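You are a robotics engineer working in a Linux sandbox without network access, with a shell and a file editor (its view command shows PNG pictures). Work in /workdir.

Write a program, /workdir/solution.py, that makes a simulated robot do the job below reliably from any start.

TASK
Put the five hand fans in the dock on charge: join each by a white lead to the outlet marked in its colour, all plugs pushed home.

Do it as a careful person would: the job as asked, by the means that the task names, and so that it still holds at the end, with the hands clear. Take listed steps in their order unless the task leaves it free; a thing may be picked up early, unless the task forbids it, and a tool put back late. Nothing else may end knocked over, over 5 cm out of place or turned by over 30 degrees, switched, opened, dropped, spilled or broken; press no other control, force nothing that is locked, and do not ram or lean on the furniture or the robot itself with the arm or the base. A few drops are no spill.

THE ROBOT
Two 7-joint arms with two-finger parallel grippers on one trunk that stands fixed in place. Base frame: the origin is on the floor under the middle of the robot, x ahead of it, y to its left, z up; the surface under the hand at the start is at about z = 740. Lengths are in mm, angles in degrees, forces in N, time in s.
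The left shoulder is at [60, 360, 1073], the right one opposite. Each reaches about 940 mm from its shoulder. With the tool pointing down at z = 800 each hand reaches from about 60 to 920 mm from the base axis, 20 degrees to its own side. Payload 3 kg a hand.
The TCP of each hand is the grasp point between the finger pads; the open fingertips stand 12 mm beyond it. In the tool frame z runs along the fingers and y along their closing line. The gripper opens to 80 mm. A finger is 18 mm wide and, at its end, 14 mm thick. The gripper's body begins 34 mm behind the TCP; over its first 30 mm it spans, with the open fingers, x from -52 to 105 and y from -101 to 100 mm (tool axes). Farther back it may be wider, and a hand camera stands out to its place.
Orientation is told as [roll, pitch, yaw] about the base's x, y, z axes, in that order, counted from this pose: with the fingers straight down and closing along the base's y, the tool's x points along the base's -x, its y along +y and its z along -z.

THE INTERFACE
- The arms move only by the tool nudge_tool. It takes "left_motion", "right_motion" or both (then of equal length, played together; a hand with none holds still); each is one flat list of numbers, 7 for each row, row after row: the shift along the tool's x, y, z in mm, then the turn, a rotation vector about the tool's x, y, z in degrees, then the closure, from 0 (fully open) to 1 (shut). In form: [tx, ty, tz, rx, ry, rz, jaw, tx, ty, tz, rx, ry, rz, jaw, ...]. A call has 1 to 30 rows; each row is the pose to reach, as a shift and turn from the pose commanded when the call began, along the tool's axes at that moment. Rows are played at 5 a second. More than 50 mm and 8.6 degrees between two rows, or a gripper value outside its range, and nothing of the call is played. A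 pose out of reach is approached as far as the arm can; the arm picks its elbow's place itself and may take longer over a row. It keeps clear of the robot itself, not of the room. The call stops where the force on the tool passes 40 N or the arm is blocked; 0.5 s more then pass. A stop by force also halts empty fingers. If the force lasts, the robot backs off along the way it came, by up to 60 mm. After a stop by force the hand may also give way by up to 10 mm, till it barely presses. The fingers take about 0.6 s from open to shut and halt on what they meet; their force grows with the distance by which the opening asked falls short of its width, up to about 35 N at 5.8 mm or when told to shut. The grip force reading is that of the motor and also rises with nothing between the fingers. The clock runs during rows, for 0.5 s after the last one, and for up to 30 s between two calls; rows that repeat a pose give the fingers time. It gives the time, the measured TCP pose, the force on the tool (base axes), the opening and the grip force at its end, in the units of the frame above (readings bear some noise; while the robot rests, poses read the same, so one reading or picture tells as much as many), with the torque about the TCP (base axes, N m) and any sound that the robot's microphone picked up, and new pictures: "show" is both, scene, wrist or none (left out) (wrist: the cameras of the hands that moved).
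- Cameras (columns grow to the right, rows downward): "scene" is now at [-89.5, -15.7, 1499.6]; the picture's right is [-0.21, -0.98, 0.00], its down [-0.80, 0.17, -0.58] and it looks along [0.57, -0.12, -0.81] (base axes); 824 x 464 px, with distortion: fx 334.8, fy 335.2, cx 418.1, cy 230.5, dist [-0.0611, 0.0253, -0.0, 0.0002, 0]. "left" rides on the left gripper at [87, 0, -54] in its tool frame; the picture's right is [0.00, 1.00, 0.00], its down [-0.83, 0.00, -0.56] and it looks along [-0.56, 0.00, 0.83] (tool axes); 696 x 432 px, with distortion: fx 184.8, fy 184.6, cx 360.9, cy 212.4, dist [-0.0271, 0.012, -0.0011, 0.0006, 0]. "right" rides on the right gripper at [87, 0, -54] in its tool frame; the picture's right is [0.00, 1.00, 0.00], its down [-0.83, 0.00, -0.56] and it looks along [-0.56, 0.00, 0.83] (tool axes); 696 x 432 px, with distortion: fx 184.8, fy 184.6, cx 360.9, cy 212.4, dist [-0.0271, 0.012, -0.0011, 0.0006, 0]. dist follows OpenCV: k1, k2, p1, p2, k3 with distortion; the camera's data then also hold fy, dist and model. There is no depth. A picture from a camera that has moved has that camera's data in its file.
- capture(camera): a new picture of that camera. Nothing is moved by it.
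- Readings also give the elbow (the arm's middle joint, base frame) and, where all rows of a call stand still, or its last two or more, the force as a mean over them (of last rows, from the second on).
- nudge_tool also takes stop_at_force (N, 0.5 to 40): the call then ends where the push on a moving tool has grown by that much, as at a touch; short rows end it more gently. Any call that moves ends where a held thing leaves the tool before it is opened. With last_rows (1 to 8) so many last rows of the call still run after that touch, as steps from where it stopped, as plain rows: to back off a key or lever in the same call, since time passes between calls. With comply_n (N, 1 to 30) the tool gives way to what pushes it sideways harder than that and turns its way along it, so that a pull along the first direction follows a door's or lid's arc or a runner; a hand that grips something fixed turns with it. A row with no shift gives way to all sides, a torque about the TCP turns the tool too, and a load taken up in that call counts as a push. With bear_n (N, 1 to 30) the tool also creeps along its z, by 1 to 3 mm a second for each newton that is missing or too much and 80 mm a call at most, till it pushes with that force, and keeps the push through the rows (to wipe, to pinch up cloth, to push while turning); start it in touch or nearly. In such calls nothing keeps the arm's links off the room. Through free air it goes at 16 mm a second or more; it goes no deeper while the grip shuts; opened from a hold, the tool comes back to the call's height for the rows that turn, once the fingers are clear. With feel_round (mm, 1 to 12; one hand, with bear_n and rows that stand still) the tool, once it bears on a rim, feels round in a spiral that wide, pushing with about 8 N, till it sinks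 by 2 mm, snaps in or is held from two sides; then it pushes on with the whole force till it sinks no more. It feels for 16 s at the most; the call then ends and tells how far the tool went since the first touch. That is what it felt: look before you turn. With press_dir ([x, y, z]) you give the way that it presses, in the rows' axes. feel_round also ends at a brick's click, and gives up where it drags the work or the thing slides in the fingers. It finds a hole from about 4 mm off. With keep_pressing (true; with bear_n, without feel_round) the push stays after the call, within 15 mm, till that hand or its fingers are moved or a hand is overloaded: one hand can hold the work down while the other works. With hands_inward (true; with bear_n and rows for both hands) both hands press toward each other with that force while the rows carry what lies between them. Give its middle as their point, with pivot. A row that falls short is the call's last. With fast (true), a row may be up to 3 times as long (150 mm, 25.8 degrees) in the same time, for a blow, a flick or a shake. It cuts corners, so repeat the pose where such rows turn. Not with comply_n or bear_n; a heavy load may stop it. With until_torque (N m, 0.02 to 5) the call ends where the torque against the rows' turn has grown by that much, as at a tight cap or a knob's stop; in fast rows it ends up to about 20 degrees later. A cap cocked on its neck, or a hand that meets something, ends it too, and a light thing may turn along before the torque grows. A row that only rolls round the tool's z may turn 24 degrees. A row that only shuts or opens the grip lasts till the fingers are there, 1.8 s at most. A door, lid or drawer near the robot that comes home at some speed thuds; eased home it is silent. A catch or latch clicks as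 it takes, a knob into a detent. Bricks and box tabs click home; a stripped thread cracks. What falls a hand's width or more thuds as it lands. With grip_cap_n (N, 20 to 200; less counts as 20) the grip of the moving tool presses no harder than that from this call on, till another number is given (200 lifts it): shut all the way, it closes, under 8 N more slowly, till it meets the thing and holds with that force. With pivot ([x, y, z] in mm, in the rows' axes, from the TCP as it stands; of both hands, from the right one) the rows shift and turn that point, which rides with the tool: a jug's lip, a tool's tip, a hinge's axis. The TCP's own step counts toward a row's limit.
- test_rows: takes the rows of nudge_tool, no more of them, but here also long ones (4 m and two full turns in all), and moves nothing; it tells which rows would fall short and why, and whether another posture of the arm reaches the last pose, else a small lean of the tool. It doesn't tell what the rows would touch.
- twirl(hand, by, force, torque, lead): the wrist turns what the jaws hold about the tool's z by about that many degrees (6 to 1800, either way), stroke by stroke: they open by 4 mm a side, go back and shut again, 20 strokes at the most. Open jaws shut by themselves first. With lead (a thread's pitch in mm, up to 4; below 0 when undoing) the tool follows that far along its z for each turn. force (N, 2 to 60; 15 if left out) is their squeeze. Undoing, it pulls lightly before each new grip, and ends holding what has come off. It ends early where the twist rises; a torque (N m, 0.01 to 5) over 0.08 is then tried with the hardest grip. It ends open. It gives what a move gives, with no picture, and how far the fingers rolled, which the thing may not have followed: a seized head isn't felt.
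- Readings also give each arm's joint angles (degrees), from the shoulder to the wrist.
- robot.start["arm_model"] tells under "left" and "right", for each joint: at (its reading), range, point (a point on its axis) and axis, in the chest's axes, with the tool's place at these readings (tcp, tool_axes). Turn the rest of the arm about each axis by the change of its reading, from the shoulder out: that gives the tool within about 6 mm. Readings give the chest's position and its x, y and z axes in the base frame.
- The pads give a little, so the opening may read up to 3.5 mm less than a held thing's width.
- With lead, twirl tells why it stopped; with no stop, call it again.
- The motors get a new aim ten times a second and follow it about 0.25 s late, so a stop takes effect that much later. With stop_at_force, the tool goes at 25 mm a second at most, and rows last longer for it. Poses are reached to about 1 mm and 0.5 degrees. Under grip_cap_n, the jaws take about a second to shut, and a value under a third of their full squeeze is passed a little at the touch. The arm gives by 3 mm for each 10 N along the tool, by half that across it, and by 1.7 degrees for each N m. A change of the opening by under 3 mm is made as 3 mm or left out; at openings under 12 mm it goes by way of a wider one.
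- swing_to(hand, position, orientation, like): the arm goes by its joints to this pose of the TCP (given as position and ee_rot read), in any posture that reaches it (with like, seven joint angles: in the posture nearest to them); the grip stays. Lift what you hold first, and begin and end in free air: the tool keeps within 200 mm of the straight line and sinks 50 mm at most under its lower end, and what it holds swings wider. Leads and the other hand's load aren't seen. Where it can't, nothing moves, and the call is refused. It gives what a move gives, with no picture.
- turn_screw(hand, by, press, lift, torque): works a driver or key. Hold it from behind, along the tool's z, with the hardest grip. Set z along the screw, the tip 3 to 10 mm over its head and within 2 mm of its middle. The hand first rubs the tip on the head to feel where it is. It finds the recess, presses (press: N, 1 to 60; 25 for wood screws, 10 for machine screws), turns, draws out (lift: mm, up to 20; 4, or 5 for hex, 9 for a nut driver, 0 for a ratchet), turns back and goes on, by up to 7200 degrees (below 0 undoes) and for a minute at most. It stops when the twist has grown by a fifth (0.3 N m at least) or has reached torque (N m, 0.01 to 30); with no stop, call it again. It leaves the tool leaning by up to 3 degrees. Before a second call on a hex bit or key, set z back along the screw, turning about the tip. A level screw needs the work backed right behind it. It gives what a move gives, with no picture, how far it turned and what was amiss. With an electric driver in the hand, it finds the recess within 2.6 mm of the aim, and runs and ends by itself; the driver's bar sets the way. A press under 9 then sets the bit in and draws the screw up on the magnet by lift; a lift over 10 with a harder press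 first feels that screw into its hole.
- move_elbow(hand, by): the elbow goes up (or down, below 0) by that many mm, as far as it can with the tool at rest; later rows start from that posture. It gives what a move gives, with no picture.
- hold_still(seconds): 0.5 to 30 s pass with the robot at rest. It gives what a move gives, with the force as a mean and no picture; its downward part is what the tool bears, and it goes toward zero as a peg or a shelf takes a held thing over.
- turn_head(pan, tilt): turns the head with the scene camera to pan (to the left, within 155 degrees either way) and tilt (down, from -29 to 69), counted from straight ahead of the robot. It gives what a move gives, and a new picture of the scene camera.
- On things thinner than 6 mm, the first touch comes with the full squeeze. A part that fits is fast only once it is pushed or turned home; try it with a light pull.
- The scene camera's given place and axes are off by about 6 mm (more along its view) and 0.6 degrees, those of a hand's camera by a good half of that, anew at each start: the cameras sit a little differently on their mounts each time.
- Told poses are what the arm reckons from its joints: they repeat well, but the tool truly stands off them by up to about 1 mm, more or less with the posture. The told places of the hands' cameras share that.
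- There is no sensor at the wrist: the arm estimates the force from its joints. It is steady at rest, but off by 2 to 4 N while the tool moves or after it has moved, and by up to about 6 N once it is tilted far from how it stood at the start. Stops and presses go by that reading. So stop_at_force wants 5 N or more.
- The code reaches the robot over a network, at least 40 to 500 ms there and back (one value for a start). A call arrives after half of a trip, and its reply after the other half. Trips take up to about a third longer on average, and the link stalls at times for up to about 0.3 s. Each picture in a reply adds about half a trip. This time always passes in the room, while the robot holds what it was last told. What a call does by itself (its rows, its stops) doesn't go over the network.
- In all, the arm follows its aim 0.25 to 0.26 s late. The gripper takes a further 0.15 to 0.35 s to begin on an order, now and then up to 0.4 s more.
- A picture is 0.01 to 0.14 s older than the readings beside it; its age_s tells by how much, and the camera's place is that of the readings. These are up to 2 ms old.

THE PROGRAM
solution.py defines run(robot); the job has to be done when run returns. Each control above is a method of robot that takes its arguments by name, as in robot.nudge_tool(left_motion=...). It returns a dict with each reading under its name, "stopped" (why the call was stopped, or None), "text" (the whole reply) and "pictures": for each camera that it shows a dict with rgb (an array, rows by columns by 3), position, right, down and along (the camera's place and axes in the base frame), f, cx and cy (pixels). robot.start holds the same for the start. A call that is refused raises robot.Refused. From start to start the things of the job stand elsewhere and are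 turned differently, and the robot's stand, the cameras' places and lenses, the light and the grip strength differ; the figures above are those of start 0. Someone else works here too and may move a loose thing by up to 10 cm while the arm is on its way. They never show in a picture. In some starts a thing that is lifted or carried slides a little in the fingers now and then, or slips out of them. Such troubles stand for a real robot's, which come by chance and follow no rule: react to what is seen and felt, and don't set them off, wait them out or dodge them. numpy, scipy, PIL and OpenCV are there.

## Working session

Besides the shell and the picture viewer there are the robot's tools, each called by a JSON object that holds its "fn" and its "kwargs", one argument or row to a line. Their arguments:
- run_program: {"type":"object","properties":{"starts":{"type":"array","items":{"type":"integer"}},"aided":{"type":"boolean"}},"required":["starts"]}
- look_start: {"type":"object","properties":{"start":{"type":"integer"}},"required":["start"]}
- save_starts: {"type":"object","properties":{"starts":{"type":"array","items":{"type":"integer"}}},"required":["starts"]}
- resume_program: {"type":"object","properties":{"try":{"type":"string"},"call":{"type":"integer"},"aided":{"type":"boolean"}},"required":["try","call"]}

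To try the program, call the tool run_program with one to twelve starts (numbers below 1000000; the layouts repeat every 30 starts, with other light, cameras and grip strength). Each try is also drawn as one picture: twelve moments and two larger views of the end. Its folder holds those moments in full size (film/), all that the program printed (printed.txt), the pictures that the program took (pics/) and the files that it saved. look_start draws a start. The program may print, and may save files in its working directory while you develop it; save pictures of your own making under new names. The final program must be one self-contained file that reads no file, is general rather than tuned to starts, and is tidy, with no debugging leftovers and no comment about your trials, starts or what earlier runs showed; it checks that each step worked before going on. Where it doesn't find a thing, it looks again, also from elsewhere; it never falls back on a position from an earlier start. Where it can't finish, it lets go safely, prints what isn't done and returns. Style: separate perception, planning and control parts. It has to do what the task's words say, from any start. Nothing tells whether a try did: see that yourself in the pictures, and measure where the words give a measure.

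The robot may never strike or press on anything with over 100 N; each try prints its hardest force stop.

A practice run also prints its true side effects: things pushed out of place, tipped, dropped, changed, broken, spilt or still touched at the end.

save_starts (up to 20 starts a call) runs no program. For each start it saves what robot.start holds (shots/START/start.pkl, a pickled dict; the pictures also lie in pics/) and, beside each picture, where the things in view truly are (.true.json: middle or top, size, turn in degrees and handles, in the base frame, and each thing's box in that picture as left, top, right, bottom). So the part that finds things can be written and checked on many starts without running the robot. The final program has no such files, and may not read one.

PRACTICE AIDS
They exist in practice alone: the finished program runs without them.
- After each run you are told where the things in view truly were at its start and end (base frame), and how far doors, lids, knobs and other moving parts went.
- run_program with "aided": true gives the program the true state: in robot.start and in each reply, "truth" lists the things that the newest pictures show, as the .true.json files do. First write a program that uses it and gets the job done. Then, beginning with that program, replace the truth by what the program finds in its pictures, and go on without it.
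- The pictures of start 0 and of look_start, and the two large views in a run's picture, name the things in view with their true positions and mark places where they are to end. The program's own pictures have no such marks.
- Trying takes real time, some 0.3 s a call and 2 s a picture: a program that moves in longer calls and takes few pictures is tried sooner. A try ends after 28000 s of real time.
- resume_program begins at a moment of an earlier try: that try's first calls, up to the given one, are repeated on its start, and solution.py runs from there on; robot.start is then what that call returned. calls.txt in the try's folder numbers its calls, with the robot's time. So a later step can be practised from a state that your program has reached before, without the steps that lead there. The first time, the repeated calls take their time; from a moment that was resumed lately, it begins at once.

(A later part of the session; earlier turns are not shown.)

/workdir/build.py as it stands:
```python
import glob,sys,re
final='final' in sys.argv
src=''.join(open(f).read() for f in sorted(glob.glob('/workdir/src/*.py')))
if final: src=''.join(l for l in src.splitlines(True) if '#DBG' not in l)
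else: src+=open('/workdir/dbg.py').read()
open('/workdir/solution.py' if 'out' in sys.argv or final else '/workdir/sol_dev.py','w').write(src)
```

```bash
cd /workdir && cat src/f_plan.py src/g_ctl.py
```

```text
# ============================================================================
# Planning
# ============================================================================

# A plug is taken with the hand leaning back over its cord, and put in with the hand leaning forward.
GRASP_TILT = -48.0
GRASP_BACK = {LARGE: 6.0, SMALL: 7.0}      # how far behind the plug's middle the TCP goes
CLEAN = 7.0                                # a grasp that costs less has a good hold and takes no cord with it
TRAVEL_HEIGHT = 140.0                      # of the TCP over the table
TETHER_REACH = 290.0                       # how far from one plugged end the other may be laid down


@dataclass
class Station:
    """A pose of the TCP. The yaw isn't wrapped, so it tells which way round the wrist goes."""
    p: np.ndarray
    yaw: float = 0.0
    tilt: float = 0.0
    roll: float = 0.0

    @property
    def angles(self):
        return vec(self.yaw, self.tilt, self.roll)

    @property
    def pose(self):
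        return Pose(self.p, tool_axes(*self.angles))

    def shifted(self, shift):
        return replace(self, p=self.p + shift)

    def at_height(self, z):
        return replace(self, p=vec(self.p[0], self.p[1], z))

    def toward(self, other, share):
        return Station(self.p + share * (other.p - self.p), *(self.angles + share * (other.angles - self.angles)))

    def following(self, before, after):
        """This station, moved over the table as a plug is from one pose to another."""
        swing = wrap(heading(after.R[:, 0]) - heading(before.R[:, 0]))
        return Station(after.p + turn(0, 0, swing) @ (self.p - before.p), self.yaw + swing, self.tilt).at_height(self.p[2])


def camera_station(place, yaw=0.0, tilt=CAMERA_DOWN_TILT):
    return Station(place - tool_axes(yaw, tilt) @ CAMERA_IN_TOOL, yaw, tilt)


def wrist_yaw(hand, yaw):
    """The equal yaw that lies in this wrist's range."""
    return SIDE[hand] * ((SIDE[hand] * yaw + 215) % 360 - 215)


def fingertip_depth(tilt):
    """How far the fingers' lowest edge lies below the TCP."""
    return 12 * np.cos(np.radians(tilt)) + 9 * abs(np.sin(np.radians(tilt)))


@lru_cache
def hand_points(opening, shut_to=None):
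    """Points on the underside of the hand, with the fingers' way from this opening to a narrower one."""
    inside = (opening if shut_to is None else shut_to + 3) / 2
    fingers = [(x, side * y, z) for side in (1, -1) for z, half, inner, outer in
               ((12, 9, 0, 14), (8, 9, 0, 14.5), (2, 9, 0, 15), (-4, 9, 0, 15), (-10, 10, 2, 21), (-16, 11, 4, 27),
                (-25, 12, 5, 31))
               for x in np.linspace(-half, half, 5) for y in np.linspace(inside + inner, opening / 2 + outer, 6)]
    body = [(x, y, z) for y in np.linspace(-106, 106, 28)
            for x, z in ((0, -32), (-23, -32), (23, -32), (-32, -42), (32, -42), (-34, -62), (34, -62))]
    block = [(x, y, z) for y in np.linspace(-27, 27, 9) for x, z in ((-42, -43), (-52, -43), (-52, -52), (-53, -65),
                                                                     (-54, -80), (-47, -110), (-47, -135))]
    camera = [(x, y, z) for y in (-18, 0, 18) for x, z in ((55, -52), (74, -50), (91, -44), (110, -66))]
    return np.array(fingers + body + block + camera, float)


def obstacles(dock, holes):
    """Boxes, in the dock's frame, round the dock and the plugs that stand in these holes."""
    return DOCK_BOXES + [(p - (9, 12, 0), p + (9, 12, 48)) for p in map(dock.frame.local, holes)]


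class Relief:
    """Heights over the table of all that is in the hand's way when it goes for one plug."""

    def __init__(self, survey, leads, plug, with_own_cord=True):
        self.survey, self.table = survey, survey.dock.table
        self.heights = np.where(survey.white > 0.6, 2 * CORD_RADIUS, -np.inf).astype(np.float32)
        self._stroke([plug.tail - 6 * plug.axis, plug.pose.p + 17 * plug.axis], plug.shape.body[1] + 9, -np.inf)
        for lead in sorted(leads, key=lambda lead: plug not in lead.plugs):
            if lead.cord is not None and plug not in lead.plugs:
                self._stroke(lead.cord, 2, 2 * CORD_RADIUS)
            elif lead.cord is not None and not with_own_cord:
                self._stroke(lead.cord, 11, -np.inf)
        for other in survey.plugs:
            if other is not plug:
                self._stroke(other.spine(7)[1:-1], other.shape.body[1] - 3, 2 * other.pose.p[2] - other.lowest
                             - self.table + 1)
        x, y = np.meshgrid(survey.XS, survey.YS, indexing="ij")
        for low, high in survey.boxes:
            inside = (x > low[0] - 2) & (x < high[0] + 2) & (y > low[1] - 2) & (y < high[1] + 2)
            self.heights[inside] = np.maximum(self.heights[inside], high[2] + HUB_HEIGHT + 1.5)

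    def _stroke(self, points, width, height):
        mask = np.zeros(self.heights.shape, np.uint8)
        line = np.column_stack(self.survey.cell(np.array(points))[::-1]).astype(np.int32)
        cv2.polylines(mask, [line], False, 1, int(round(width / Survey.CELL)))
        self.heights[mask > 0] = height

    def blockage(self, points):
        """Per set of points: (how many touch cords alone, how deep the deepest lies in something taller)."""
        heights = self.heights[self.survey.cell(points)]
        depth = heights - (points[..., 2] - self.table)
        tall = heights > 2 * CORD_RADIUS
        return ((depth > 0) & ~tall).sum(-1), np.where(tall, np.maximum(depth, 0), 0).max(-1)


@dataclass
class Grasp:
    station: Station
    opening: float
    cost: float = 0.0


def seen_width(plug):
    return plug.shape.body[1 if plug.roll < 50 else 2]


def leaning_station(hand, plug, table, askew=0.0):
    """Where the hand takes a plug so that it can put it in. The fingers straighten a plug that lies askew."""
    yaw = heading(plug.axis) + 180 + askew
    place = plug.pose.p + GRASP_BACK[plug.shape] * direction(yaw)
    return Station(vec(place[0], place[1], table + fingertip_depth(GRASP_TILT)), wrist_yaw(hand, yaw), GRASP_TILT)


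def leaning_grasp(hand, plug, relief):
    """The leaning grasp, if the plug lies flat on bare table and the hand has room; else None."""
    width = plug.shape.body[1]
    bed = lying(plug.shape, plug.pose.p, heading(plug.axis), relief.table - 3).apply(
        [(x, side * (width / 2 + y), 0) for x in range(-16, 23, 3) for y in (2, 4, 6) for side in (1, -1)])
    if plug.roll > 15 or abs(plug.pitch) > 6 or plug.lowest > relief.table + 2.5 or relief.blockage(bed)[0] > 2:
        return None
    for askew, gap in ((0, 5), (0, 3), (8, 5), (-8, 5)):
        station = leaning_station(hand, plug, relief.table, askew)
        cords, depth = relief.blockage(station.pose.apply(hand_points(width + 2 * gap, width)))
        if cords < 3 and depth == 0 and -130 < SIDE[hand] * station.yaw < 125:
            return Grasp(station, width + 2 * gap)
    return None


def faces_tip(station, plug):
    """Whether the camera is on the side of the plug's tip, as in the leaning grasp."""
    return direction(station.yaw) @ plug.axis < 0


def upright_grasps(hand, plug, relief, leans=(0, -15, 15)):
    """Grasps from above that have room, best first. Those that touch no cord cost less than CLEAN."""
    grasps, width = [], seen_width(plug)
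    for along, rise, flip, lean, gap in itertools.product((0, -5, 5, -10, 10), (1.2, 4.3), (180, 0), leans, (5, 3)):
        place = plug.pose.p + along * plug.axis
        height = max(relief.table, place[2] - plug.shape.body[2] / 2 - 2) + rise + fingertip_depth(lean)
        station = Station(vec(place[0], place[1], height), wrist_yaw(hand, heading(plug.axis) + flip), lean)
        cords, depth = relief.blockage(station.pose.apply(hand_points(width + 2 * gap, width)))
        if depth == 0:
            cost = min(cords, 12) + 0.1 * cords + 0.15 * abs(along) + 2.5 * (rise - 1.2) + 0.08 * abs(lean)
            grasps.append(Grasp(station, width + 2 * gap, cost + 0.5 * (5 - gap)))
    return sorted(grasps, key=lambda grasp: grasp.cost + CLEAN / 2 * (not faces_tip(grasp.station, plug)))


def leaning_over(start, goal, table):
    """Stations by which the fingers, on both sides of a plug, go from an upright grasp to the leaning one."""
    stations = [start.toward(replace(goal, yaw=start.yaw), share) for share in np.linspace(0, 1, 8)[1:]]
    return [station.at_height(table + fingertip_depth(station.tilt) + 1.5) for station in stations]


def scrapes(hand, plug, relief):
    """Strokes of a fingertip's edge across a plug, best first: (station, shift).

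    They draw a flat plug out to where it can be grasped, and tip over one that stands on its edge."""
    on_edge, width = plug.roll > 50, seen_width(plug)
    top, options = 2 * plug.pose.p[2] - plug.lowest, []
    track = [(x, y, 0) for x in np.linspace(-0.4, 0.45, 10) * plug.shape.length for y in np.linspace(0, 1, 10)]
    for yaw, length in itertools.product(heading(plug.axis) + vec(90, -90), (14, 22, 30)):
        shift, cost = -length * direction(yaw), 0.1 * length
        swept = vec(*plug.pose.p[:2], relief.table + 1) + np.array(track) @ [
            direction(heading(plug.axis)), shift * (1 + (width / 2 + 3) / length), UP]
        cords, depth = relief.blockage(swept)
        if not on_edge:
            grasps = [upright_grasps(hand, Plug(plug.shape, plug.pose.shifted(shift * (1 + error / length))), relief,
                                     (0,)) for error in (-3, 1)]
            cost += np.mean([min([grasp.cost for grasp in some], default=np.inf) for some in grasps])
        if depth > 0 or cost > CLEAN + 3:
            continue
        for tilt, beyond, along in itertools.product((10, 0) if on_edge else (30, 24, 18), (2.0, 0.5, -1.0), (0, 7, -7)):
            edge = plug.pose.p + (width / 2 + beyond) * direction(yaw) + along * plug.axis
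            edge[2] = top - (5.0 if on_edge else 3.2)
            start = Station(edge - tool_axes(yaw, tilt) @ (9, 0, 12), wrist_yaw(hand, yaw), tilt)
            hull = start.pose.apply(hand_points(3.0)) + np.linspace(0, 1, 4)[:, None, None] * shift
            if relief.blockage(hull.reshape(-1, 3))[1] == 0:
                options.append((cost + 0.3 * cords - 1.5 * beyond + 0.15 * abs(along) - 0.05 * tilt
                                + 0.01 * abs(start.yaw), start, shift))
    return [option[1:] for option in sorted(options, key=lambda option: option[0])]


def resting_places(hand, plug, lead, relief, edge, hole, avoid=None):
    """Poses, best first, in which a plug could be laid on bare table with room for the hand to lean over."""
    dock, shape, tether = relief.survey.dock, plug.shape, lead.socket
    anchor = tether if lead.cord is None else lead.cord[len(lead.cord) // 2]
    anchor = plug.tail - 150 * plug.axis if anchor is None else anchor
    spots = plane_grid(dock.frame, np.arange(edge + 26, 60, 10.0), np.arange(-450, 451, 15.0), -HUB_HEIGHT)
    spots = spots.reshape(-1, 3)
    spots = spots[relief.survey.known[relief.survey.cell(spots)] & (SIDE[hand] * spots[:, 1] > -190)]
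    if tether is not None:
        spots = spots[np.linalg.norm(spots - tether, axis=1) < TETHER_REACH]
    if avoid is not None:
        spots = spots[np.linalg.norm(spots - avoid, axis=1) > 85]
    bed = plane_grid(Pose(vec(0, 0, 0.5), np.eye(3)), np.arange(-30, 30, 3.5), np.arange(-30, 31, 3.5)).reshape(-1, 3)
    hull, options = hand_points(shape.body[1] + 12) * (1, 1.02, 1), []
    for yaw in SIDE[hand] * np.arange(-105, 106, 15):
        model = Plug(shape, lying(shape, (0, 0), yaw + 180, 0))
        leaning = leaning_station(hand, model, 0).shifted(-3 * model.axis)
        points = np.vstack([bed @ model.pose.R.T, leaning.pose.apply(hull),
                            Station(vec(0, 0, 13), yaw).pose.apply(hull)])
        cords, depth = relief.blockage(spots[:, None] + points[points[:, 2] < 90])
        trailing = anchor - (spots - 25 * model.axis)
        kink = abs(wrap(np.degrees(np.arctan2(trailing[:, 1], trailing[:, 0])) - yaw))
        shoulder = np.linalg.norm((spots - 130 * model.axis - (60, 360 * SIDE[hand], 0))[:, :2], axis=1)
        cost = (4 * np.minimum(cords, 10) + 0.5 * cords + 100 * (depth > 0) + 5 * depth
                + 0.1 * np.linalg.norm(spots - plug.pose.p, axis=1) + 0.08 * abs(wrap(yaw + 180 - heading(plug.axis)))
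                + 0.3 * np.maximum(kink - 25, 0) + 0.04 * abs(yaw) + 0.2 * max(SIDE[hand] * yaw - 75, 0)
                + 0.4 * np.maximum(abs(spots[:, 1] - hole[1]) - 250, 0)
                + 0.5 * np.maximum(shoulder - 630, 0) + 0.5 * np.maximum(300 - shoulder, 0))
        options += [(cost[i], lying(shape, spots[i], yaw + 180, relief.table)) for i in np.argsort(cost)[:2]]
    return [pose for _, pose in sorted(options, key=lambda option: option[0])]


def insertion_station(hole, held, dock, height, tilt=None):
    """The station at which the held plug (given in tool axes) stands upright with its tip this high over a hole."""
    if tilt is None:
        tilt = 90 - np.degrees(np.arctan2(held.axis[2], held.axis[0]))
    tip = held.pose.p + held.axis * held.shape.length / 2
    return Station(hole + height * UP - tool_axes(dock.yaw, tilt) @ tip, dock.yaw, tilt)


def next_fan(fans, dock):
    """Middle fans first, and none whose large plug would stand where the camera must go for a later one."""
    def blocks(fan):
        outlet = ROW[dock.outlet_of_fan[fan]] * OUTLET_PITCH
        return any(abs(outlet - ROW[other] * FAN_PITCH) < 30 for other in fans if other != fan)
    return min(fans, key=lambda fan: (blocks(fan), abs(ROW[fan]), fan))


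def lead_for(fan, fans, leads, dock):
    """The lead that falls to this fan when all are shared out by nearness."""
    cost = np.array([[(1.5 if other == fan else 1.0) * (np.mean([np.linalg.norm(plug.pose.p - dock.sockets[other])
                      for plug in lead.plugs]) + 0.5 * lead.doubt + 80 * (len(lead.plugs) < 2)) ** 2
                      for lead in leads] for other in fans])
    cost[fans.index(fan)] -= 1e7
    return leads[dict(zip(*linear_sum_assignment(cost)))[fans.index(fan)]]


# ============================================================================
# Control
# ============================================================================

class Setback(Exception):
    """A step didn't work out; the job looks again and goes on from what it finds."""


class Arm:
    """One arm with its gripper and camera."""

    def __init__(self, robot, hand):
        self.robot, self.hand, self.side = robot, hand, SIDE[hand]
        self.reply = robot.start
        self.mount = np.zeros(6)
        self.dock = None
        self.sounds = []
        self.opening = min(self.width, FULL_OPENING)
        self.station = Station(np.zeros(3))
        self._adopt_pose()

    @property
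    def pose(self):
        angles = Rotation.from_euler("xyz", self.reply[self.hand + "_ee_rot"], degrees=True)
        return Pose(vec(*self.reply[self.hand + "_position"]), angles.as_matrix() @ TOOL_DOWN)

    @property
    def width(self):
        return self.reply[self.hand + "_grip_width"]

    @property
    def force(self):
        return vec(*self.reply[self.hand + "_contact_force"])

    @property
    def contorted(self):
        joints = self.reply[self.hand + "_joint angles"]
        return abs(joints[2]) > 65 or abs(joints[0]) > 100

    def _adopt_pose(self):
        """Count from the measured pose, as the robot does after a stop."""
        self.aim = self.pose
        pitch, roll, yaw = Rotation.from_matrix(self.aim.R @ TOOL_DOWN).as_euler("yxz", degrees=True)
        self.station = Station(self.aim.p, self.station.yaw + wrap(yaw - self.station.yaw), -pitch, roll)

    def _note(self, reply):
        self.reply = reply
        for line in reply["text"].splitlines():
            if line.startswith("heard"):
                self.sounds += re.findall(r"snap|pop|thud", line)
        debug_reply(self, reply)  #DBG

    def _path(self, stations, step, angle):
        path, here = [], self.station
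        for goal in stations:
            swing = np.linalg.norm(goal.angles - here.angles)
            count = max(1, int(np.ceil(max(np.linalg.norm(goal.p - here.p) / step, swing / angle))))
            path += [here.toward(goal, (k + 1) / count) for k in range(count)]
            here = goal
        return path

    def _rows(self, path):
        closure = 1 - self.opening / FULL_OPENING
        rows = [(*self.aim.local(s.p), *rotvec_of(self.aim.R.T @ s.pose.R), closure) for s in path]
        return {self.hand + "_motion": [float(value) for row in rows for value in row]}

    def can_follow(self, *stations):
        for step, angle in ((100, 25), (200, 45), (400, 90)):
            path = self._path(stations, step, angle)
            if len(path) <= 30:
                return "fall short" not in self.robot.test_rows(**self._rows(path))["text"]
        return False

    def move(self, *stations, step=40.0, rest=1, **options):
        """Go through these stations. Returns why the move ended early, or None."""
        path = self._path(stations, step, 7.5)
        path += path[-1:] * rest
        for start in range(0, len(path), 20):
            part = path[start:start + 20]
            self._note(self.robot.nudge_tool(**self._rows(part), **options))
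            self.station, self.aim = part[-1], part[-1].pose
            short = "out of reach" in self.reply["text"] or np.linalg.norm(self.pose.p - self.aim.p) > 12
            if self.reply["stopped"] or short or "bear_n" in options:
                self._adopt_pose()
                return self.reply["stopped"] or ("out of reach" if short else None)
        return None

    def go(self, *stations, **options):
        """A move that has to get through."""
        why = self.move(*stations, **options)
        if why:
            raise Setback(f"the {self.hand} arm was stopped: {why}")

    def close_in(self, target, heights, **options):
        """Come down over a target by stages, each making up for what the arm missed sideways in the last."""
        offset = np.zeros(3)
        for height in heights:
            self.go(target.shifted(height * UP + offset), step=14, **options)
            offset = offset + np.clip(0.9 * (target.p - self.pose.p) * (1, 1, 0), -2, 2)
        return target.shifted(offset)

    def grip(self, opening):
        self.opening = opening
        self.move(self.station, rest=2)
        return self.width

    def look(self):
        reply = self.robot.capture(camera=self.hand)
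        view = View(reply["pictures"][self.hand], self.mount, self.pose, self.width)
        debug_view(self, reply, view)  #DBG
        return view

    def reset_posture(self):
        """Swing to the posture in the middle of the joints' ranges, where the hand stands."""
        place = self.station.p
        like = [-self.side * heading(place - (60, 360 * self.side, 0)), -20, 0, 145, 0, 58, 0]
        try:
            self._note(self.robot.swing_to(hand=self.hand, position=[float(v) for v in place],
                                           orientation=[0.0, 0.0, 0.0], like=[float(v) for v in like]))
        except self.robot.Refused:
            return
        self.station = Station(place)
        self._adopt_pose()
```

```bash
cd /workdir && cat src/h_job.py
```

```text
# ============================================================================
# The job
# ============================================================================

TABLE_GUESS = 740.0
PARKING = vec(450, 430, 1040)
# (yaw, tilt, the camera's place in the dock's frame) for the left hand; mirrored for the right.
CALIBRATION_VIEWS = [(0, -34, (0, 0, 190)), (0, 10, (-10, 60, 170)), (0, 45, (-110, 0, 125)),
                     (-55, 0, (-50, 85, 160)), (-110, -15, (10, 70, 175))]


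SURVEY_PLACES = [(-30, -130), (-120, -20), (-30, 90), (-120, 200), (-30, 310)]
SURVEY_REACH = 130.0        # how far past the robot's middle a hand's camera goes
STEPS_PER_PLUG = 10
PUSH_FORCE = 28.0
SEARCH_PATTERN = [(0, 0), (1.4, 0), (-1.4, 0), (0, 1.4), (0, -1.4), (2.8, 0), (-2.8, 0)]


class Job:
    def __init__(self, robot):
        self.robot = robot
        self.arms = {hand: Arm(robot, hand) for hand in SIDE}
        self.working = None             # the arm that is over the table
        self.edge = None                # the table's near edge, in the dock's frame
        self.leads = []                 # the unfinished leads as last seen
        self.lead = None                # the one of them that is being worked on
        self.seated = set()             # (shape, fan) of each plug that is home
        self.taken_at = None            # the station at which the plug in the fingers was picked up

    # ---- arms

    def park(self, arm):
        spot = Station(PARKING * (1, arm.side, 1))
        arm.move(arm.station.at_height(max(arm.station.p[2], 900)), spot)
        arm.reset_posture()

    def take_over(self, hand):
        arm = self.arms[hand]
        if self.working not in (None, arm):
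            self.park(self.working)
        debug("joints", hand, vec(*arm.reply[hand + "_joint angles"]).round())  #DBG
        if arm.contorted:
            self.park(arm)
        self.working = arm
        return arm

    def route(self, arm, goal):
        """Stations that lead up, over everything, and to the place above goal."""
        height = (arm.dock.table if arm.dock else TABLE_GUESS) + TRAVEL_HEIGHT
        rise = [arm.station.at_height(height)] if arm.station.p[2] < height - 15 else []
        return rise + [goal.at_height(max(goal.p[2], height))]

    def look_from(self, arm, station):
        arm.move(*self.route(arm, station), station)
        return arm.look()

    # ---- the dock

    def find_dock(self):
        best = (None, 0.0)
        for pan, tilt in ((0, 54), (-18, 50), (18, 50), (0, 40)):
            view = View(self.robot.turn_head(pan=pan, tilt=tilt)["pictures"]["scene"])
            best = max(best, locate_dock(view, TABLE_GUESS), key=lambda found: found[1])
            if best[1] > 2.7:
                break
        return best[0]

    def measure_dock(self, arm, rough):
        for attempt in range(3):
            frame, views = rough.nudged(vec(-15 * attempt, 20 * attempt * arm.side, 0, 0, 0, 0)), []
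            for yaw, tilt, place in CALIBRATION_VIEWS:
                place = frame.apply(vec(*place) * (1, arm.side, 1))
                views.append(self.look_from(arm, camera_station(place, heading(frame.R[:, 0]) + yaw * arm.side, tilt)))
                if len(views) == 1:
                    rough, _ = locate_labels(views[0], rough)
                    frame = frame if attempt else rough
            result = calibrate(views, rough)
            if result:
                arm.mount, arm.dock = result
                debug("dock", arm.hand, arm.mount, arm.dock.frame.p, arm.dock.yaw, arm.dock.outlet_of_fan)  #DBG
                return
        raise Setback("the dock could not be measured")

    def hole(self, arm, shape, fan):
        return arm.dock.sockets[fan] if shape is SMALL else arm.dock.outlets[arm.dock.outlet_of_fan[fan]]

    # ---- the table

    def survey_views(self, arm, places):
        arm.opening = 0.0
        farthest = -SURVEY_REACH - arm.side * arm.dock.frame.p[1]
        places = [arm.dock.frame.apply((x, max(y, farthest) * arm.side, 200)) for x, y in places]
        if np.linalg.norm(places[-1] - arm.station.p) < np.linalg.norm(places[0] - arm.station.p):
            places.reverse()
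        return [self.look_from(arm, camera_station(place, arm.dock.yaw)) for place in places]

    def survey(self, arm, setbacks):
        """Look over this arm's part of the table, from other places after a setback, and regroup the leads."""
        places = np.array(SURVEY_PLACES) + [(0, 0), (-25, 40), (25, -40)][setbacks % 3]
        outermost = max([arm.side * arm.dock.frame.local(p.pose.p)[1] for p in self.lead.plugs], default=0)
        if outermost > 340 or setbacks > 1:
            places = np.vstack([places, (-100, 440)])
        boxes = obstacles(arm.dock, [self.hole(arm, *key) for key in self.seated])
        survey = Survey(self.survey_views(arm, places), arm.dock, boxes)
        debug_survey(arm, survey)  #DBG
        self.leads = pair_plugs(survey, self.leads)
        same = [lead for lead in self.leads if lead.socket is self.lead.socket]
        if not same:
            self.leads.append(self.lead)
            raise Setback("no lead is in sight")
        self.lead = min(same, key=lambda lead: unlike(lead, self.lead) + 0.01 * sum(
            np.linalg.norm(lead.plugs[0].pose.p - old.pose.p) for old in self.lead.plugs if lead.plugs))
        debug_leads(self)  #DBG
        return survey

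    # ---- handling plugs on the table

    def look_again(self, arm, plug, shifts=(0, -3, 3), limit=7.0):
        """The plug as the hand's camera shows it from close by; it has to be about where it was."""
        view = arm.look()
        seen = best_of(refit([view], Plug(plug.shape, plug.pose.shifted(shift * plug.axis)), (4, 3, 2, 1.5))
                       for shift in shifts)
        debug_plug("close", view, seen)  #DBG
        if seen.score < min(0.55 * plug.score, 0.35) or apart(seen, plug) > limit:
            raise Setback(f"the {plug.shape.name} plug is no longer where it was")
        return seen

    def approach(self, arm, plug, station, opening):
        """Look from above a station and come down close over it. Returns the plug as seen there, and the station
        moved with it."""
        arm.opening = opening
        arm.go(*self.route(arm, station), station.shifted(45 * UP), step=32)
        seen = self.look_again(arm, plug)
        return seen, arm.close_in(station.following(plug.pose, seen.pose), (16,))

    def lower(self, arm, station, beyond=0.0):
        """Go down to a station, or a little beyond, till something is felt. Returns the height above the station."""
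        arm.move(station.shifted(-beyond * UP), step=3, stop_at_force=6.0)
        debug("down", arm.pose.p[2] - station.p[2], arm.force)  #DBG
        return arm.pose.p[2] - station.p[2]

    def take(self, arm, plug, station):
        """From just above the leaning grasp, touch the table and shut. Returns the plug in tool axes."""
        if self.lower(arm, station, 3.0) > 1.5:
            raise Setback("the hand met something above the table")
        width = arm.grip(0.0)
        debug("grip", width)  #DBG
        if abs(width - plug.shape.body[1] + 0.7) > 0.9:
            raise Setback(f"the fingers didn't shut cleanly on the {plug.shape.name} plug")
        self.taken_at = arm.station
        held = arm.pose.inverse() @ lying(plug.shape, plug.pose.p, arm.station.yaw + 180,
                                          arm.pose.p[2] - fingertip_depth(GRASP_TILT))
        return Plug(plug.shape, Pose(held.p * (1, 0, 1), TOOL_DOWN @ turn(0, GRASP_TILT, 0) @ turn(0, 0, 180)))

    def let_go(self, arm):
        """Open a little and draw the fingers back along themselves."""
        self.taken_at = None
        arm.grip(min(arm.width + 9, FULL_OPENING))
        arm.move(arm.station.shifted(-32 * arm.aim.R[:, 2] + 6 * UP), step=12, rest=0)

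    def can_insert(self, arm, way, grasp, hole):
        """Whether the arm can go this way to a leaning grasp, and on from there to the hole."""
        over = Station(hole + (-10, 0, 25), arm.dock.yaw, 90 + GRASP_TILT)
        return arm.can_follow(*way, grasp, grasp.shifted(100 * UP), over.shifted(70 * UP), over)

    def plan_carry(self, arm, survey, lead, plug, hole, limit, avoid):
        """The best grasp under this cost and a resting place, both in reach: (grasp, place, lift), or None."""
        grasps = [g for g in upright_grasps(arm.hand, plug, Relief(survey, self.leads, plug)) if g.cost < limit]
        if not grasps:
            return None
        relief = Relief(survey, self.leads, plug, with_own_cord=False)
        places = resting_places(arm.hand, plug, lead, relief, self.edge, hole, avoid)
        flipped = [g for g in grasps if faces_tip(g.station, plug) != faces_tip(grasps[0].station, plug)]
        for grasp, place in itertools.product(grasps[:1] + flipped[:1], places[:8]):
            start, end = grasp.station, grasp.station.following(plug.pose, place)
            leaning = leaning_station(arm.hand, Plug(plug.shape, place), relief.table)
            if faces_tip(start, plug) and abs(end.yaw - leaning.yaw) > 90:
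                continue
            if arm.can_follow(*self.route(arm, start), start, end, leaning.shifted(40 * UP), leaning):
                hull = np.vstack([hand_points(grasp.opening), box_corners((-33, -9, 0), (33, 9, 14))])
                way = np.vstack([start.toward(end, share).pose.apply(hull) for share in np.linspace(0, 1, 16)])
                return grasp, place, relief.blockage(way)[1] + 22
        return None

    def carry(self, arm, plug, grasp, place, lift):
        """Take a plug from above and set it down at its resting place, still in the fingers."""
        debug("carry", plug.shape.name, grasp.cost, grasp.station.p, grasp.station.angles, place.p, heading(-place.R[:, 0]))  #DBG
        seen, start = self.approach(arm, plug, grasp.station, grasp.opening)
        if self.lower(arm, start) > 4.0:
            raise Setback("the fingers met something above the table")
        if arm.grip(0.0) < 5:
            raise Setback(f"the fingers missed the {plug.shape.name} plug")
        debug("grip", arm.width)  #DBG
        self.taken_at = arm.station
        end = arm.station.following(seen.pose, place)
        end = end.at_height(max(end.p[2] + place.p[2] - seen.pose.p[2], arm.dock.table + fingertip_depth(end.tilt)))
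        plug.pose = place
        arm.go(arm.station.shifted(lift * UP), end.shifted(lift * UP), end.shifted(10 * UP), step=22, rest=0)
        if arm.width < 5:
            raise Setback(f"the {plug.shape.name} plug slipped out of the fingers")
        self.lower(arm, end)
        self.taken_at = None

    def regrasp(self, arm, plug):
        """Change from the upright to the leaning grasp, with the loosened fingers keeping the plug in line."""
        station = leaning_station(arm.hand, plug, arm.dock.table)
        arm.grip(plug.shape.body[1] + 4)
        arm.go(*leaning_over(arm.station, station, arm.dock.table), stop_at_force=12.0)
        seen = self.look_again(arm, plug, (0, -4, 4, -8, 8), 14.0)
        station = station.shifted((seen.pose.p - plug.pose.p) @ plug.axis * plug.axis)
        if apart(seen, plug) > 3:
            arm.go(station.shifted(2 * UP), step=3)
        return self.take(arm, seen, station)

    def scrape(self, arm, plug, relief):
        """Move a plug sideways with a fingertip, if there is a stroke that helps and is in reach."""
        for start, shift in scrapes(arm.hand, plug, relief)[:60:6]:
            if arm.can_follow(*self.route(arm, start), start, start.shifted(shift)):
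                debug("scrape", plug.shape.name, start.p, start.angles, shift)  #DBG
                if self.lower(arm, self.approach(arm, plug, start, 0.0)[1]) > 5.0:
                    raise Setback("the fingers met something above the plug")
                arm.move(arm.station.shifted(shift), step=3, stop_at_force=12.0)
                arm.move(arm.station.shifted(30 * UP - 0.2 * shift), step=12, rest=0)
                plug.pose = plug.pose.shifted(shift)
                return True
        return False

    def pick(self, arm, survey, plug, hole):
        """Get the plug into the leaning grasp and return it in tool axes; or, where that can't be done yet, move it
        or a plug that is in its way, and return None."""
        relief = Relief(survey, self.leads, plug)
        grasp = leaning_grasp(arm.hand, plug, relief)
        if grasp and self.can_insert(arm, self.route(arm, grasp.station), grasp.station, hole):
            return self.take(arm, *self.approach(arm, plug, grasp.station, grasp.opening))
        if plug.roll > 50 and self.scrape(arm, plug, relief):
            return None
        plan = self.plan_carry(arm, survey, self.lead, plug, hole, CLEAN, None)
        if not plan and (self.scrape(arm, plug, relief) or self.clear_away(arm, survey, plug, hole)):
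            return None
        plan = plan or self.plan_carry(arm, survey, self.lead, plug, hole, np.inf, None)
        if not plan:
            raise Setback(f"the {plug.shape.name} plug can't be got at")
        self.carry(arm, plug, *plan)
        station = leaning_station(arm.hand, plug, relief.table)
        flat = -2.0 < arm.width - plug.shape.body[1] < 1.2
        if flat and faces_tip(arm.station, plug) and self.can_insert(arm, [], station, hole):
            return self.regrasp(arm, plug)
        self.let_go(arm)
        return None

    def clear_away(self, arm, survey, plug, hole):
        """Carry off the nearest plug that crowds this one, if any can be taken."""
        others = [(np.linalg.norm(other.pose.p - plug.pose.p), lead, other) for lead in self.leads
                  for other in lead.plugs if other is not plug]
        for gap, lead, other in sorted(others, key=lambda entry: entry[0]):
            plan = gap < 65 and self.plan_carry(arm, survey, lead, other, hole, CLEAN, plug.pose.p)
            if plan:
                self.carry(arm, other, *plan)
                self.let_go(arm)
                return True
        return False

    # ---- plugging in

    def check_hold(self, arm, view, held):
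        if arm.width < 5:
            raise Setback(f"the {held.shape.name} plug slipped out of the fingers")
        seen = plug_in_fingers(view, Plug(held.shape, arm.pose @ held.pose))
        debug_plug("held", view, seen)  #DBG
        pose = arm.pose.inverse() @ seen.pose
        debug("held change", held.pose.local(pose.p), rotvec_of(held.pose.R.T @ pose.R), arm.width)  #DBG
        return Plug(held.shape, pose) if seen.score > 0.3 else held

    def check_hole(self, arm, view, shape, hole):
        """The hole, moved sideways to where the picture that shows the held plug has it."""
        frame = Pose(hole, arm.dock.frame.R)
        aside = find_middle(view, frame, (-22, 6), 20.0)
        debug("hole", aside)  #DBG
        return frame.apply((0, aside, 0)) if abs(aside) < 2.6 else hole

    def push(self, arm, target, mouth):
        """Push straight down from target, firmly. Returns how deep the tip then is."""
        arm.move(target.at_height(mouth.p[2] - 20), step=1.3, stop_at_force=max(PUSH_FORCE - max(arm.force[2], 0), 6))
        debug("push", arm.pose.p - mouth.p, arm.force, arm.sounds, arm.width)  #DBG
        return mouth.p[2] - arm.pose.p[2]

    def sweep(self, arm, mouth, side):
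        """Brush a cord off the hole with the held plug's tip, coming from this side."""
        start, end = mouth.shifted(13 * side + 1.5 * UP), mouth.shifted(-6 * side + 1.5 * UP)
        arm.go(start.shifted(9 * UP), step=4)
        debug("sweep", side)  #DBG
        if self.lower(arm, start) < 1.2:
            arm.move(end, step=2, stop_at_force=6.0)

    def plug_in(self, arm, held, hole):
        shape, dock = held.shape, arm.dock
        over = insertion_station(hole, held, dock, 80)
        arm.go(arm.station.shifted(25 * UP + 6 * unit(hole - arm.station.p)), step=10, rest=0)
        arm.go(arm.station.shifted(75 * UP + 20 * unit(hole - arm.station.p)), over, step=28, rest=2)
        view = arm.look()
        held, hole = self.check_hold(arm, view, held), self.check_hole(arm, view, shape, hole)
        mouth = insertion_station(hole, held, dock, 0, 90 + GRASP_TILT - (2.5 if shape is SMALL else 0))
        forward, left = dock.frame.R[:, 0], dock.frame.R[:, 1]
        misses, sides = list(SEARCH_PATTERN), [left, -left, -forward]
        arm.close_in(mouth, (22, 9))
        while misses:
            target = arm.close_in(mouth.shifted(dock.frame.R @ (*misses[0], 0)), (4, 2.5))
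            arm.sounds.clear()
            debug("aim", misses[0], arm.pose.p - mouth.p)  #DBG
            depth = self.push(arm, target, mouth)
            for lean in (2, -4, 2):
                if depth > 2.5 and "snap" not in arm.sounds:
                    depth = self.push(arm, arm.station.shifted(lean * forward), mouth)
            if "snap" in arm.sounds:
                if depth < shape.tip[0] - 1.5:
                    self.push(arm, arm.station, mouth)
                self.let_go(arm)
                debug_after(self, arm)  #DBG
                return
            arm.go(arm.station.at_height(max(arm.station.p[2], mouth.p[2]) + 4), step=3, rest=0)
            if depth < -2 and sides:
                self.sweep(arm, mouth, sides.pop(0))
            else:
                misses.pop(0)
        debug_after(self, arm)  #DBG
        raise Setback(f"the {shape.name} plug didn't go into its hole")

    # ---- one fan

    def recover(self, arm):
        """Lay back what the fingers hold, and get clear."""
        if self.taken_at and arm.width > 5:
            arm.move(*self.route(arm, self.taken_at), self.taken_at.shifted(14 * UP), step=25)
            self.lower(arm, self.taken_at, 1.0)
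        self.let_go(arm)

    def advance(self, arm, fan, shape, setbacks):
        """Look at the table and do the next thing that brings this fan's plug nearer to its hole."""
        survey, hole = self.survey(arm, setbacks), self.hole(arm, shape, fan)
        plug = self.lead.plug(shape)
        if not plug:
            raise Setback(f"the {shape.name} plug isn't in sight")
        held = self.pick(arm, survey, plug, hole)
        if held:
            self.plug_in(arm, held, hole)
            self.seated.add((shape, fan))

    def hand_for(self, fan, shape, setbacks):
        plug = self.lead.plug(shape)
        offset = self.working.dock.frame.local(plug.pose.p)[1] if plug else 0.0
        side = offset if abs(offset) > 190 else ROW[fan] or self.working.side
        return "left" if (side > 0) != (setbacks % 4 == 3) else "right"

    def seat(self, fan, shape):
        setbacks = 0
        for _ in range(STEPS_PER_PLUG):
            arm = self.take_over(self.hand_for(fan, shape, setbacks))
            try:
                self.advance(arm, fan, shape, setbacks)
            except Setback as setback:
                print(f"Trying again: {setback}.")
                debug("SETBACK", setback)  #DBG
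                self.recover(arm)
                setbacks += 1
            if (shape, fan) in self.seated:
                return True
        return False

    def connect(self, fan, fans):
        dock = self.working.dock
        self.lead = lead_for(fan, fans, self.leads, dock)
        if not ROW[fan]:
            self.take_over("right" if self.lead.plugs[0].axis[1] > 0 else "left")
        if self.seat(fan, SMALL):
            self.lead.small, self.lead.cord, self.lead.socket = None, None, dock.sockets[fan]
            self.seat(fan, LARGE)
        self.leads.remove(self.lead)

    def run(self):
        for arm in self.arms.values():
            self.park(arm)
        rough, views = self.find_dock(), []
        for hand in SIDE:
            arm = self.take_over(hand)
            self.measure_dock(arm, rough)
            views += self.survey_views(arm, SURVEY_PLACES[1:])
        survey = Survey(views, arm.dock)
        debug_survey(arm, survey)  #DBG
        self.edge = survey.front_edge()
        self.leads = pair_plugs(survey, [])
        fans = list(range(len(ROW)))
        while fans and self.leads:
            fan = next_fan(fans, arm.dock)
            debug("FAN", fan, self.edge)  #DBG
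            self.connect(fan, fans)
            fans.remove(fan)
        debug_final(self)  #DBG
        self.park(self.working)
        print("seated", len(self.seated))  #DBG


def run(robot):
    try:  #DBG
        Job(robot).run()  #DBG
    finally:  #DBG
        debug_end(robot)  #DBG
    return  #DBG
    Job(robot).run()
```

```bash
cd /workdir && python3 build.py out && python3 -c "import ast;ast.parse(open('solution.py').read())" && nproc && free -g | head -2 && df -h /workdir | tail -1 && ls runs | tail -5
```

```text
2
               total        used        free      shared  buff/cache   available
Mem:               3           0           3           0           0           3
/dev/vda        252G  2.6G   79G   4% /
019_start15
020_start15
021_start1
021_start7
022_start7
```

{"fn": "run_program", "kwargs": {
  "starts": [1,7,3],
  "aided": true
}}

```text
start 1: the program ran to its end; ended at 1006 s after 600 calls; force stops 0; side effects: none; picture: runs/023_start1/film.png
truly, at the start (base frame, mm): white lead middle [512.0, 276.0, 742.0]; large plug middle [489.0, 167.0, 744.0], turned 178.0 degrees; small plug middle [527.0, 166.0, 744.0], turned 178.0 degrees; white lead middle [392.0, 355.0, 742.0]; large plug middle [431.0, 252.0, 744.0], turned -149.0 degrees; small plug middle [464.0, 271.0, 744.0], turned -149.0 degrees; white lead middle [457.0, 0.0, 742.0]; large plug middle [414.0, 100.0, 744.0], turned 19.0 degrees; small plug middle [450.0, 113.0, 744.0], turned 19.0 degrees; white lead middle [508.0, -308.0, 742.0]; large plug middle [488.0, -199.0, 744.0], turned 0.0 degrees; small plug middle [526.0, -198.0, 744.0], turned 0.0 degrees; white lead middle [434.0, -386.0, 742.0]; large plug middle [406.0, -278.0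, 744.0], turned 5.0 degrees; small plug middle [444.0, -275.0, 744.0], turned 5.0 degrees; yellow hand fan middle [647.0, 210.0, 769.0], turned -90.0 degrees
truly, at the end (base frame, mm): white lead middle [592.0, 150.0, 810.0]; large plug middle [520.0, 80.0, 788.0], turned 90.0 degrees; small plug middle [637.0, 100.0, 794.0], turned 91.0 degrees; white lead middle [567.0, 154.0, 810.0]; large plug middle [520.0, 35.0, 788.0], turned 91.0 degrees; small plug middle [637.0, 210.0, 794.0], turned 91.0 degrees; white lead middle [582.0, -72.0, 810.0]; large plug middle [520.0, -10.0, 788.0], turned 90.0 degrees; small plug middle [636.0, -10.0, 794.0], turned 90.0 degrees; white lead middle [597.0, -170.0, 810.0]; large plug middle [520.0, -100.0, 788.0], turned 90.0 degrees; small plug middle [638.0, -121.0, 794.0], turned 90.0 degrees; white lead middle [568.0, -175.0, 809.0]; large plug middle [520.0, -55.0, 788.0], turned 90.0 degrees; small plug middle [637.0, -230.0, 794.0], turned 89.0 degrees; orange hand fan middle [646.0, -230.0, 769.0], turned -90.0 degrees
Trying again: the small plug is no longer where it was.
Trying again: the hand met something above the table.
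Trying again: the small plug is no longer where it was.
Trying again: the small plug is no longer where it was.
Trying again: the small plug is no longer where it was.
seated 10

start 7: the program ran to its end; ended at 938 s after 553 calls; force stops 0; side effects: none; picture: runs/023_start7/film.png
truly, at the start (base frame, mm): white lead middle [513.0, 222.0, 742.0]; large plug middle [475.0, 120.0, 744.0], turned 163.0 degrees; small plug middle [512.0, 109.0, 744.0], turned 163.0 degrees; white lead middle [418.0, 218.0, 742.0]; large plug middle [399.0, 109.0, 744.0], turned 180.0 degrees; small plug middle [437.0, 109.0, 744.0], turned 180.0 degrees; white lead middle [421.0, -83.0, 742.0]; large plug middle [422.0, 28.0, 744.0], turned -10.0 degrees; small plug middle [459.0, 22.0, 744.0], turned -11.0 degrees; white lead middle [520.0, -389.0, 742.0]; large plug middle [480.0, -285.0, 744.0], turned 11.0 degrees; small plug middle [518.0, -277.0, 744.0], turned 11.0 degrees; white lead middle [420.0, -358.0, 742.0]; large plug middle [390.0, -251.0, 744.0], turned 6.0 degrees; small plug middle [428.0, -247.0, 744.0], turned 6.0 degrees; yellow hand fan middle [647.0, 160.0, 769.0], turned -90.0 degrees
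truly, at the end (base frame, mm): white lead middle [581.0, 103.0, 808.0]; large plug middle [520.0, 30.0, 788.0], turned 90.0 degrees; small plug middle [637.0, 50.0, 794.0], turned 92.0 degrees; white lead middle [565.0, 104.0, 811.0]; large plug middle [521.0, -15.0, 788.0], turned 91.0 degrees; small plug middle [638.0, 160.0, 794.0], turned 91.0 degrees; white lead middle [592.0, -121.0, 808.0]; large plug middle [520.0, -60.0, 788.0], turned 90.0 degrees; small plug middle [638.0, -59.0, 794.0], turned 88.0 degrees; white lead middle [591.0, -222.0, 812.0]; large plug middle [520.0, -150.0, 788.0], turned 90.0 degrees; small plug middle [637.0, -170.0, 794.0], turned 89.0 degrees; white lead middle [566.0, -225.0, 810.0]; large plug middle [520.0, -105.0, 788.0], turned 91.0 degrees; small plug middle [638.0, -281.0, 794.0], turned 89.0 degrees; orange hand fan middle [647.0, -281.0, 769.0], turned -90.0 degrees
Trying again: the small plug is no longer where it was.
Trying again: the left arm was stopped: stopped in row 3 (left hand): the force on the tool changed by as much as was asked; the commanded pose now lies on the row's line, as far along as the tool got.
Trying again: the fingers met something above the plug.
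seated 10

start 3: the program ran to its end; ended at 950 s after 477 calls; force stops 1, the hardest at 40 N; side effects: none; picture: runs/023_start3/film.png
truly, at the start (base frame, mm): white lead middle [569.0, 341.0, 742.0]; large plug middle [580.0, 231.0, 744.0], turned -164.0 degrees; small plug middle [617.0, 241.0, 744.0], turned -164.0 degrees; white lead middle [506.0, 342.0, 742.0]; large plug middle [501.0, 232.0, 744.0], turned -172.0 degrees; small plug middle [539.0, 236.0, 744.0], turned -172.0 degrees; white lead middle [509.0, 6.0, 742.0]; large plug middle [496.0, 117.0, 744.0], turned -3.0 degrees; small plug middle [534.0, 115.0, 744.0], turned -3.0 degrees; white lead middle [618.0, -271.0, 742.0]; large plug middle [582.0, -166.0, 744.0], turned 9.0 degrees; small plug middle [619.0, -160.0, 744.0], turned 9.0 degrees; white lead middle [463.0, -270.0, 742.0]; large plug middle [504.0, -168.0, 744.0], turned -32.0 degrees; small plug middle [537.0, -187.0, 744.0], turned -32.0 degrees; orange hand fan middle [747.0, -180.0, 769.0], turned -90.0 degrees
truly, at the end (base frame, mm): white lead middle [685.0, 203.0, 810.0]; large plug middle [620.0, 130.0, 788.0], turned 90.0 degrees; small plug middle [737.0, 150.0, 794.0], turned 91.0 degrees; white lead middle [665.0, 204.0, 811.0]; large plug middle [620.0, 85.0, 788.0], turned 90.0 degrees; small plug middle [738.0, 259.0, 794.0], turned 91.0 degrees; white lead middle [697.0, -20.0, 811.0]; large plug middle [620.0, 40.0, 788.0], turned 91.0 degrees; small plug middle [738.0, 39.0, 794.0], turned 89.0 degrees; white lead middle [690.0, -122.0, 811.0]; large plug middle [620.0, -50.0, 788.0], turned 89.0 degrees; small plug middle [738.0, -70.0, 794.0], turned 89.0 degrees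; white lead middle [667.0, -125.0, 810.0]; large plug middle [620.0, -5.0, 788.0], turned 89.0 degrees; small plug middle [737.0, -179.0, 794.0], turned 89.0 degrees; yellow hand fan middle [748.0, 259.0, 769.0], turned -90.0 degrees
Trying again: the right arm was stopped: stopped in row 3 (right hand): the force on the tool changed by as much as was asked; the commanded pose now lies on the row's line, as far along as the tool got.
Trying again: the small plug is no longer where it was.
Trying again: the small plug is no longer where it was.
Trying again: the left arm was stopped: stopped in row 3 (left hand): the force on the tool changed by as much as was asked; the commanded pose now lies on the row's line, as far along as the tool got.
seated 10
```

View /workdir/runs/023_start3/film.png

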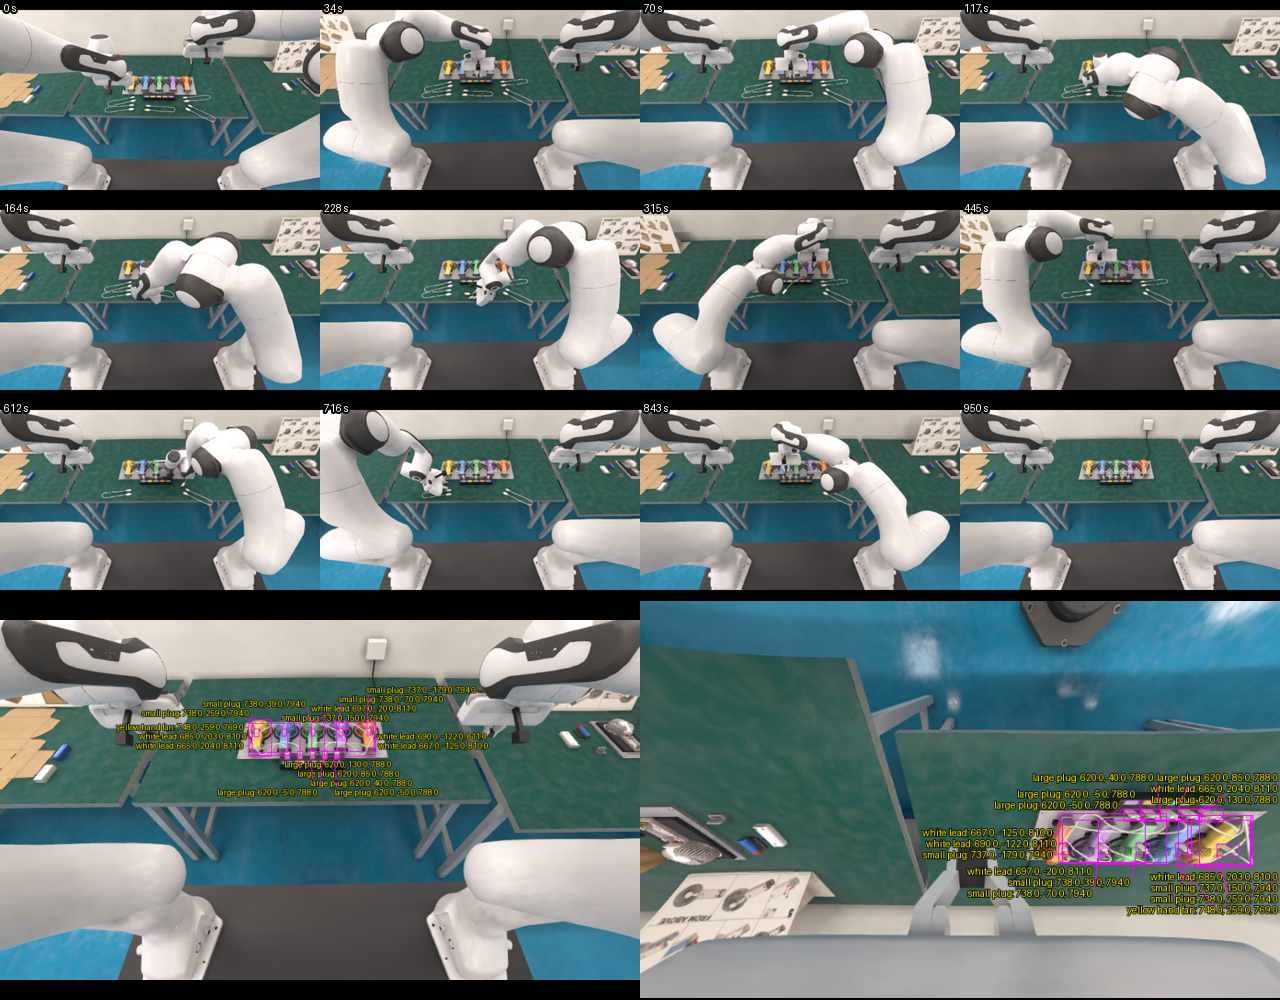

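```bash
cd /workdir
cp -r src src_023; for s in 1 7 3; do echo == $s; grep -B4 SETBACK runs/023_start$s/log.txt | grep -v leads | cut -c1-170; done
```

```text
== 1
[285] down -0.35 [0.5 0.3 0.2]
[287] grip 12.0
[290] down -0.34 [0.1 0.7 0. ]
[294] close 54 s[489. 204. 744.] h-85 r0 p0 s0.02 FALSE
[294] SETBACK the small plug is no longer where it was
--
[327] grip 12.0
[332] down 0.88 [-0.8  1.5  0.2]
[336] close 61 s[404. 191. 744.] h-121 r0 p-0 s0.90 e[ 0.1 -1.2  0.6] tilt83
[338] down 2.34 [-1.3 -0.7  3. ]
[338] SETBACK the hand met something above the table
--
[560] down 0.4 [ 0.5 -0.4  0.4]
[562] grip 12.0
[565] down 0.77 [ 0.  -1.4  2.5]
[570] close 99 s[ 498. -213.  744.] h109 r0 p0 s0.26 e[ 6.2 -0.3 -0.1] tilt90
[570] SETBACK the small plug is no longer where it was
--
[598] down -0.2 [2.  0.  1.3]
[600] grip 12.0
[603] down 0.37 [-0.1  0.5  1.2]
[607] close 106 s[ 487. -244.  744.] h126 r0 p-0 s0.35 e[ 6.5 -0.4 -0. ] tilt90
[607] SETBACK the small plug is no longer where it was
--
[640] down 0.2 [-0.4  0.3  0.9]
[641] grip 12.0
[644] down 0.6 [ 0.4 -0.9 -0.6]
[648] close 114 s[ 487. -242.  744.] h123 r0 p0 s0.26 e[ 8.9 -0.7 -0.1] tilt90
[648] SETBACK the small plug is no longer where it was
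== 7
[196] down -0.36 [0.6 0.2 2.1]
[198] grip 12.2
[202] down -0.01 [1.4 1.3 1.6]
[206] close 42 s[383.  58. 743.] h143 r0 p0 s0.19 e[ 5.8 -0.2  0.7] tilt90
[206] SETBACK the small plug is no longer where it was
--
[342] close 65 s[512. 109. 744.] h-107 r0 p-0 s0.87 e[-0.  -0.2 -0.1] tilt90
[346] down 0.86 [-0.3  0.6  1.5]
[348] grip 11.8
[352] down 2.79 [ 0.2 -0.7  3. ]
[355] SETBACK the left arm was stopped: stopped in row 3 (left hand): the force on the tool changed by as much as was asked; the commanded pose now lies on the row's line
--
[527] scrape small [ 528.1 -281.4  759.2] [19. 30.  0.] [-20.8  -7.2  -0. ]
[537] close 95 s[ 517. -286.  744.] h109 r0 p-0 s0.67 e[-0.9 -1.8  0.2] tilt90
[540]    ! right hand out of reach, approached as far as the arm can: row 4 (row 4: joint 6 at its end (1 is at the shoulder); short by 5.0 mm and 0.0 degrees)
[540] down 10.72 [0.1 1.6 1.5]
[540] SETBACK the fingers met something above the plug
== 3
[114] close 23 s[534. 116. 744.] h87 r0 p-0 s0.89 e[-0.8 -0.2  0. ] tilt90
[119] down 0.43 [-0.6 -0.4  1.1]
[121] grip 12.1
[125] down 3.09 [-0.8  0.4  0.3]
[128] SETBACK the right arm was stopped: stopped in row 3 (right hand): the force on the tool changed by as much as was asked; the commanded pose now lies on the row's li
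--
[164] down 0.13 [-1.6 -1.6  0.8]
[166] grip 12.1
[170] down -0.04 [-1.5 -1.2 -0.3]
[175] close 30 s[476.  59. 744.] h97 r0 p-0 s0.08 FALSE
[175] SETBACK the small plug is no longer where it was
--
[213] down 0.03 [-2.2 -2.3 -0.4]
[215] grip 12.1
[219] down 3.0 [-1.  -1.8  1.5]
[228] close 38 s[478.  59. 744.] h100 r0 p0 s0.10 FALSE
[228] SETBACK the small plug is no longer where it was
--
[462] close 71 l[587. 221. 745.] h-132 r0 p0 s0.78 e[-2.2  0.3 -0.5] tilt90
[467] down 0.63 [-0.9 -1.4 -0.8]
[468] grip 16.1
[473] down 0.99 [-0.8 -0.5  0.9]
[477] SETBACK the left arm was stopped: stopped in row 3 (left hand): the force on the tool changed by as much as was asked; the commanded pose now lies on the row's line
```

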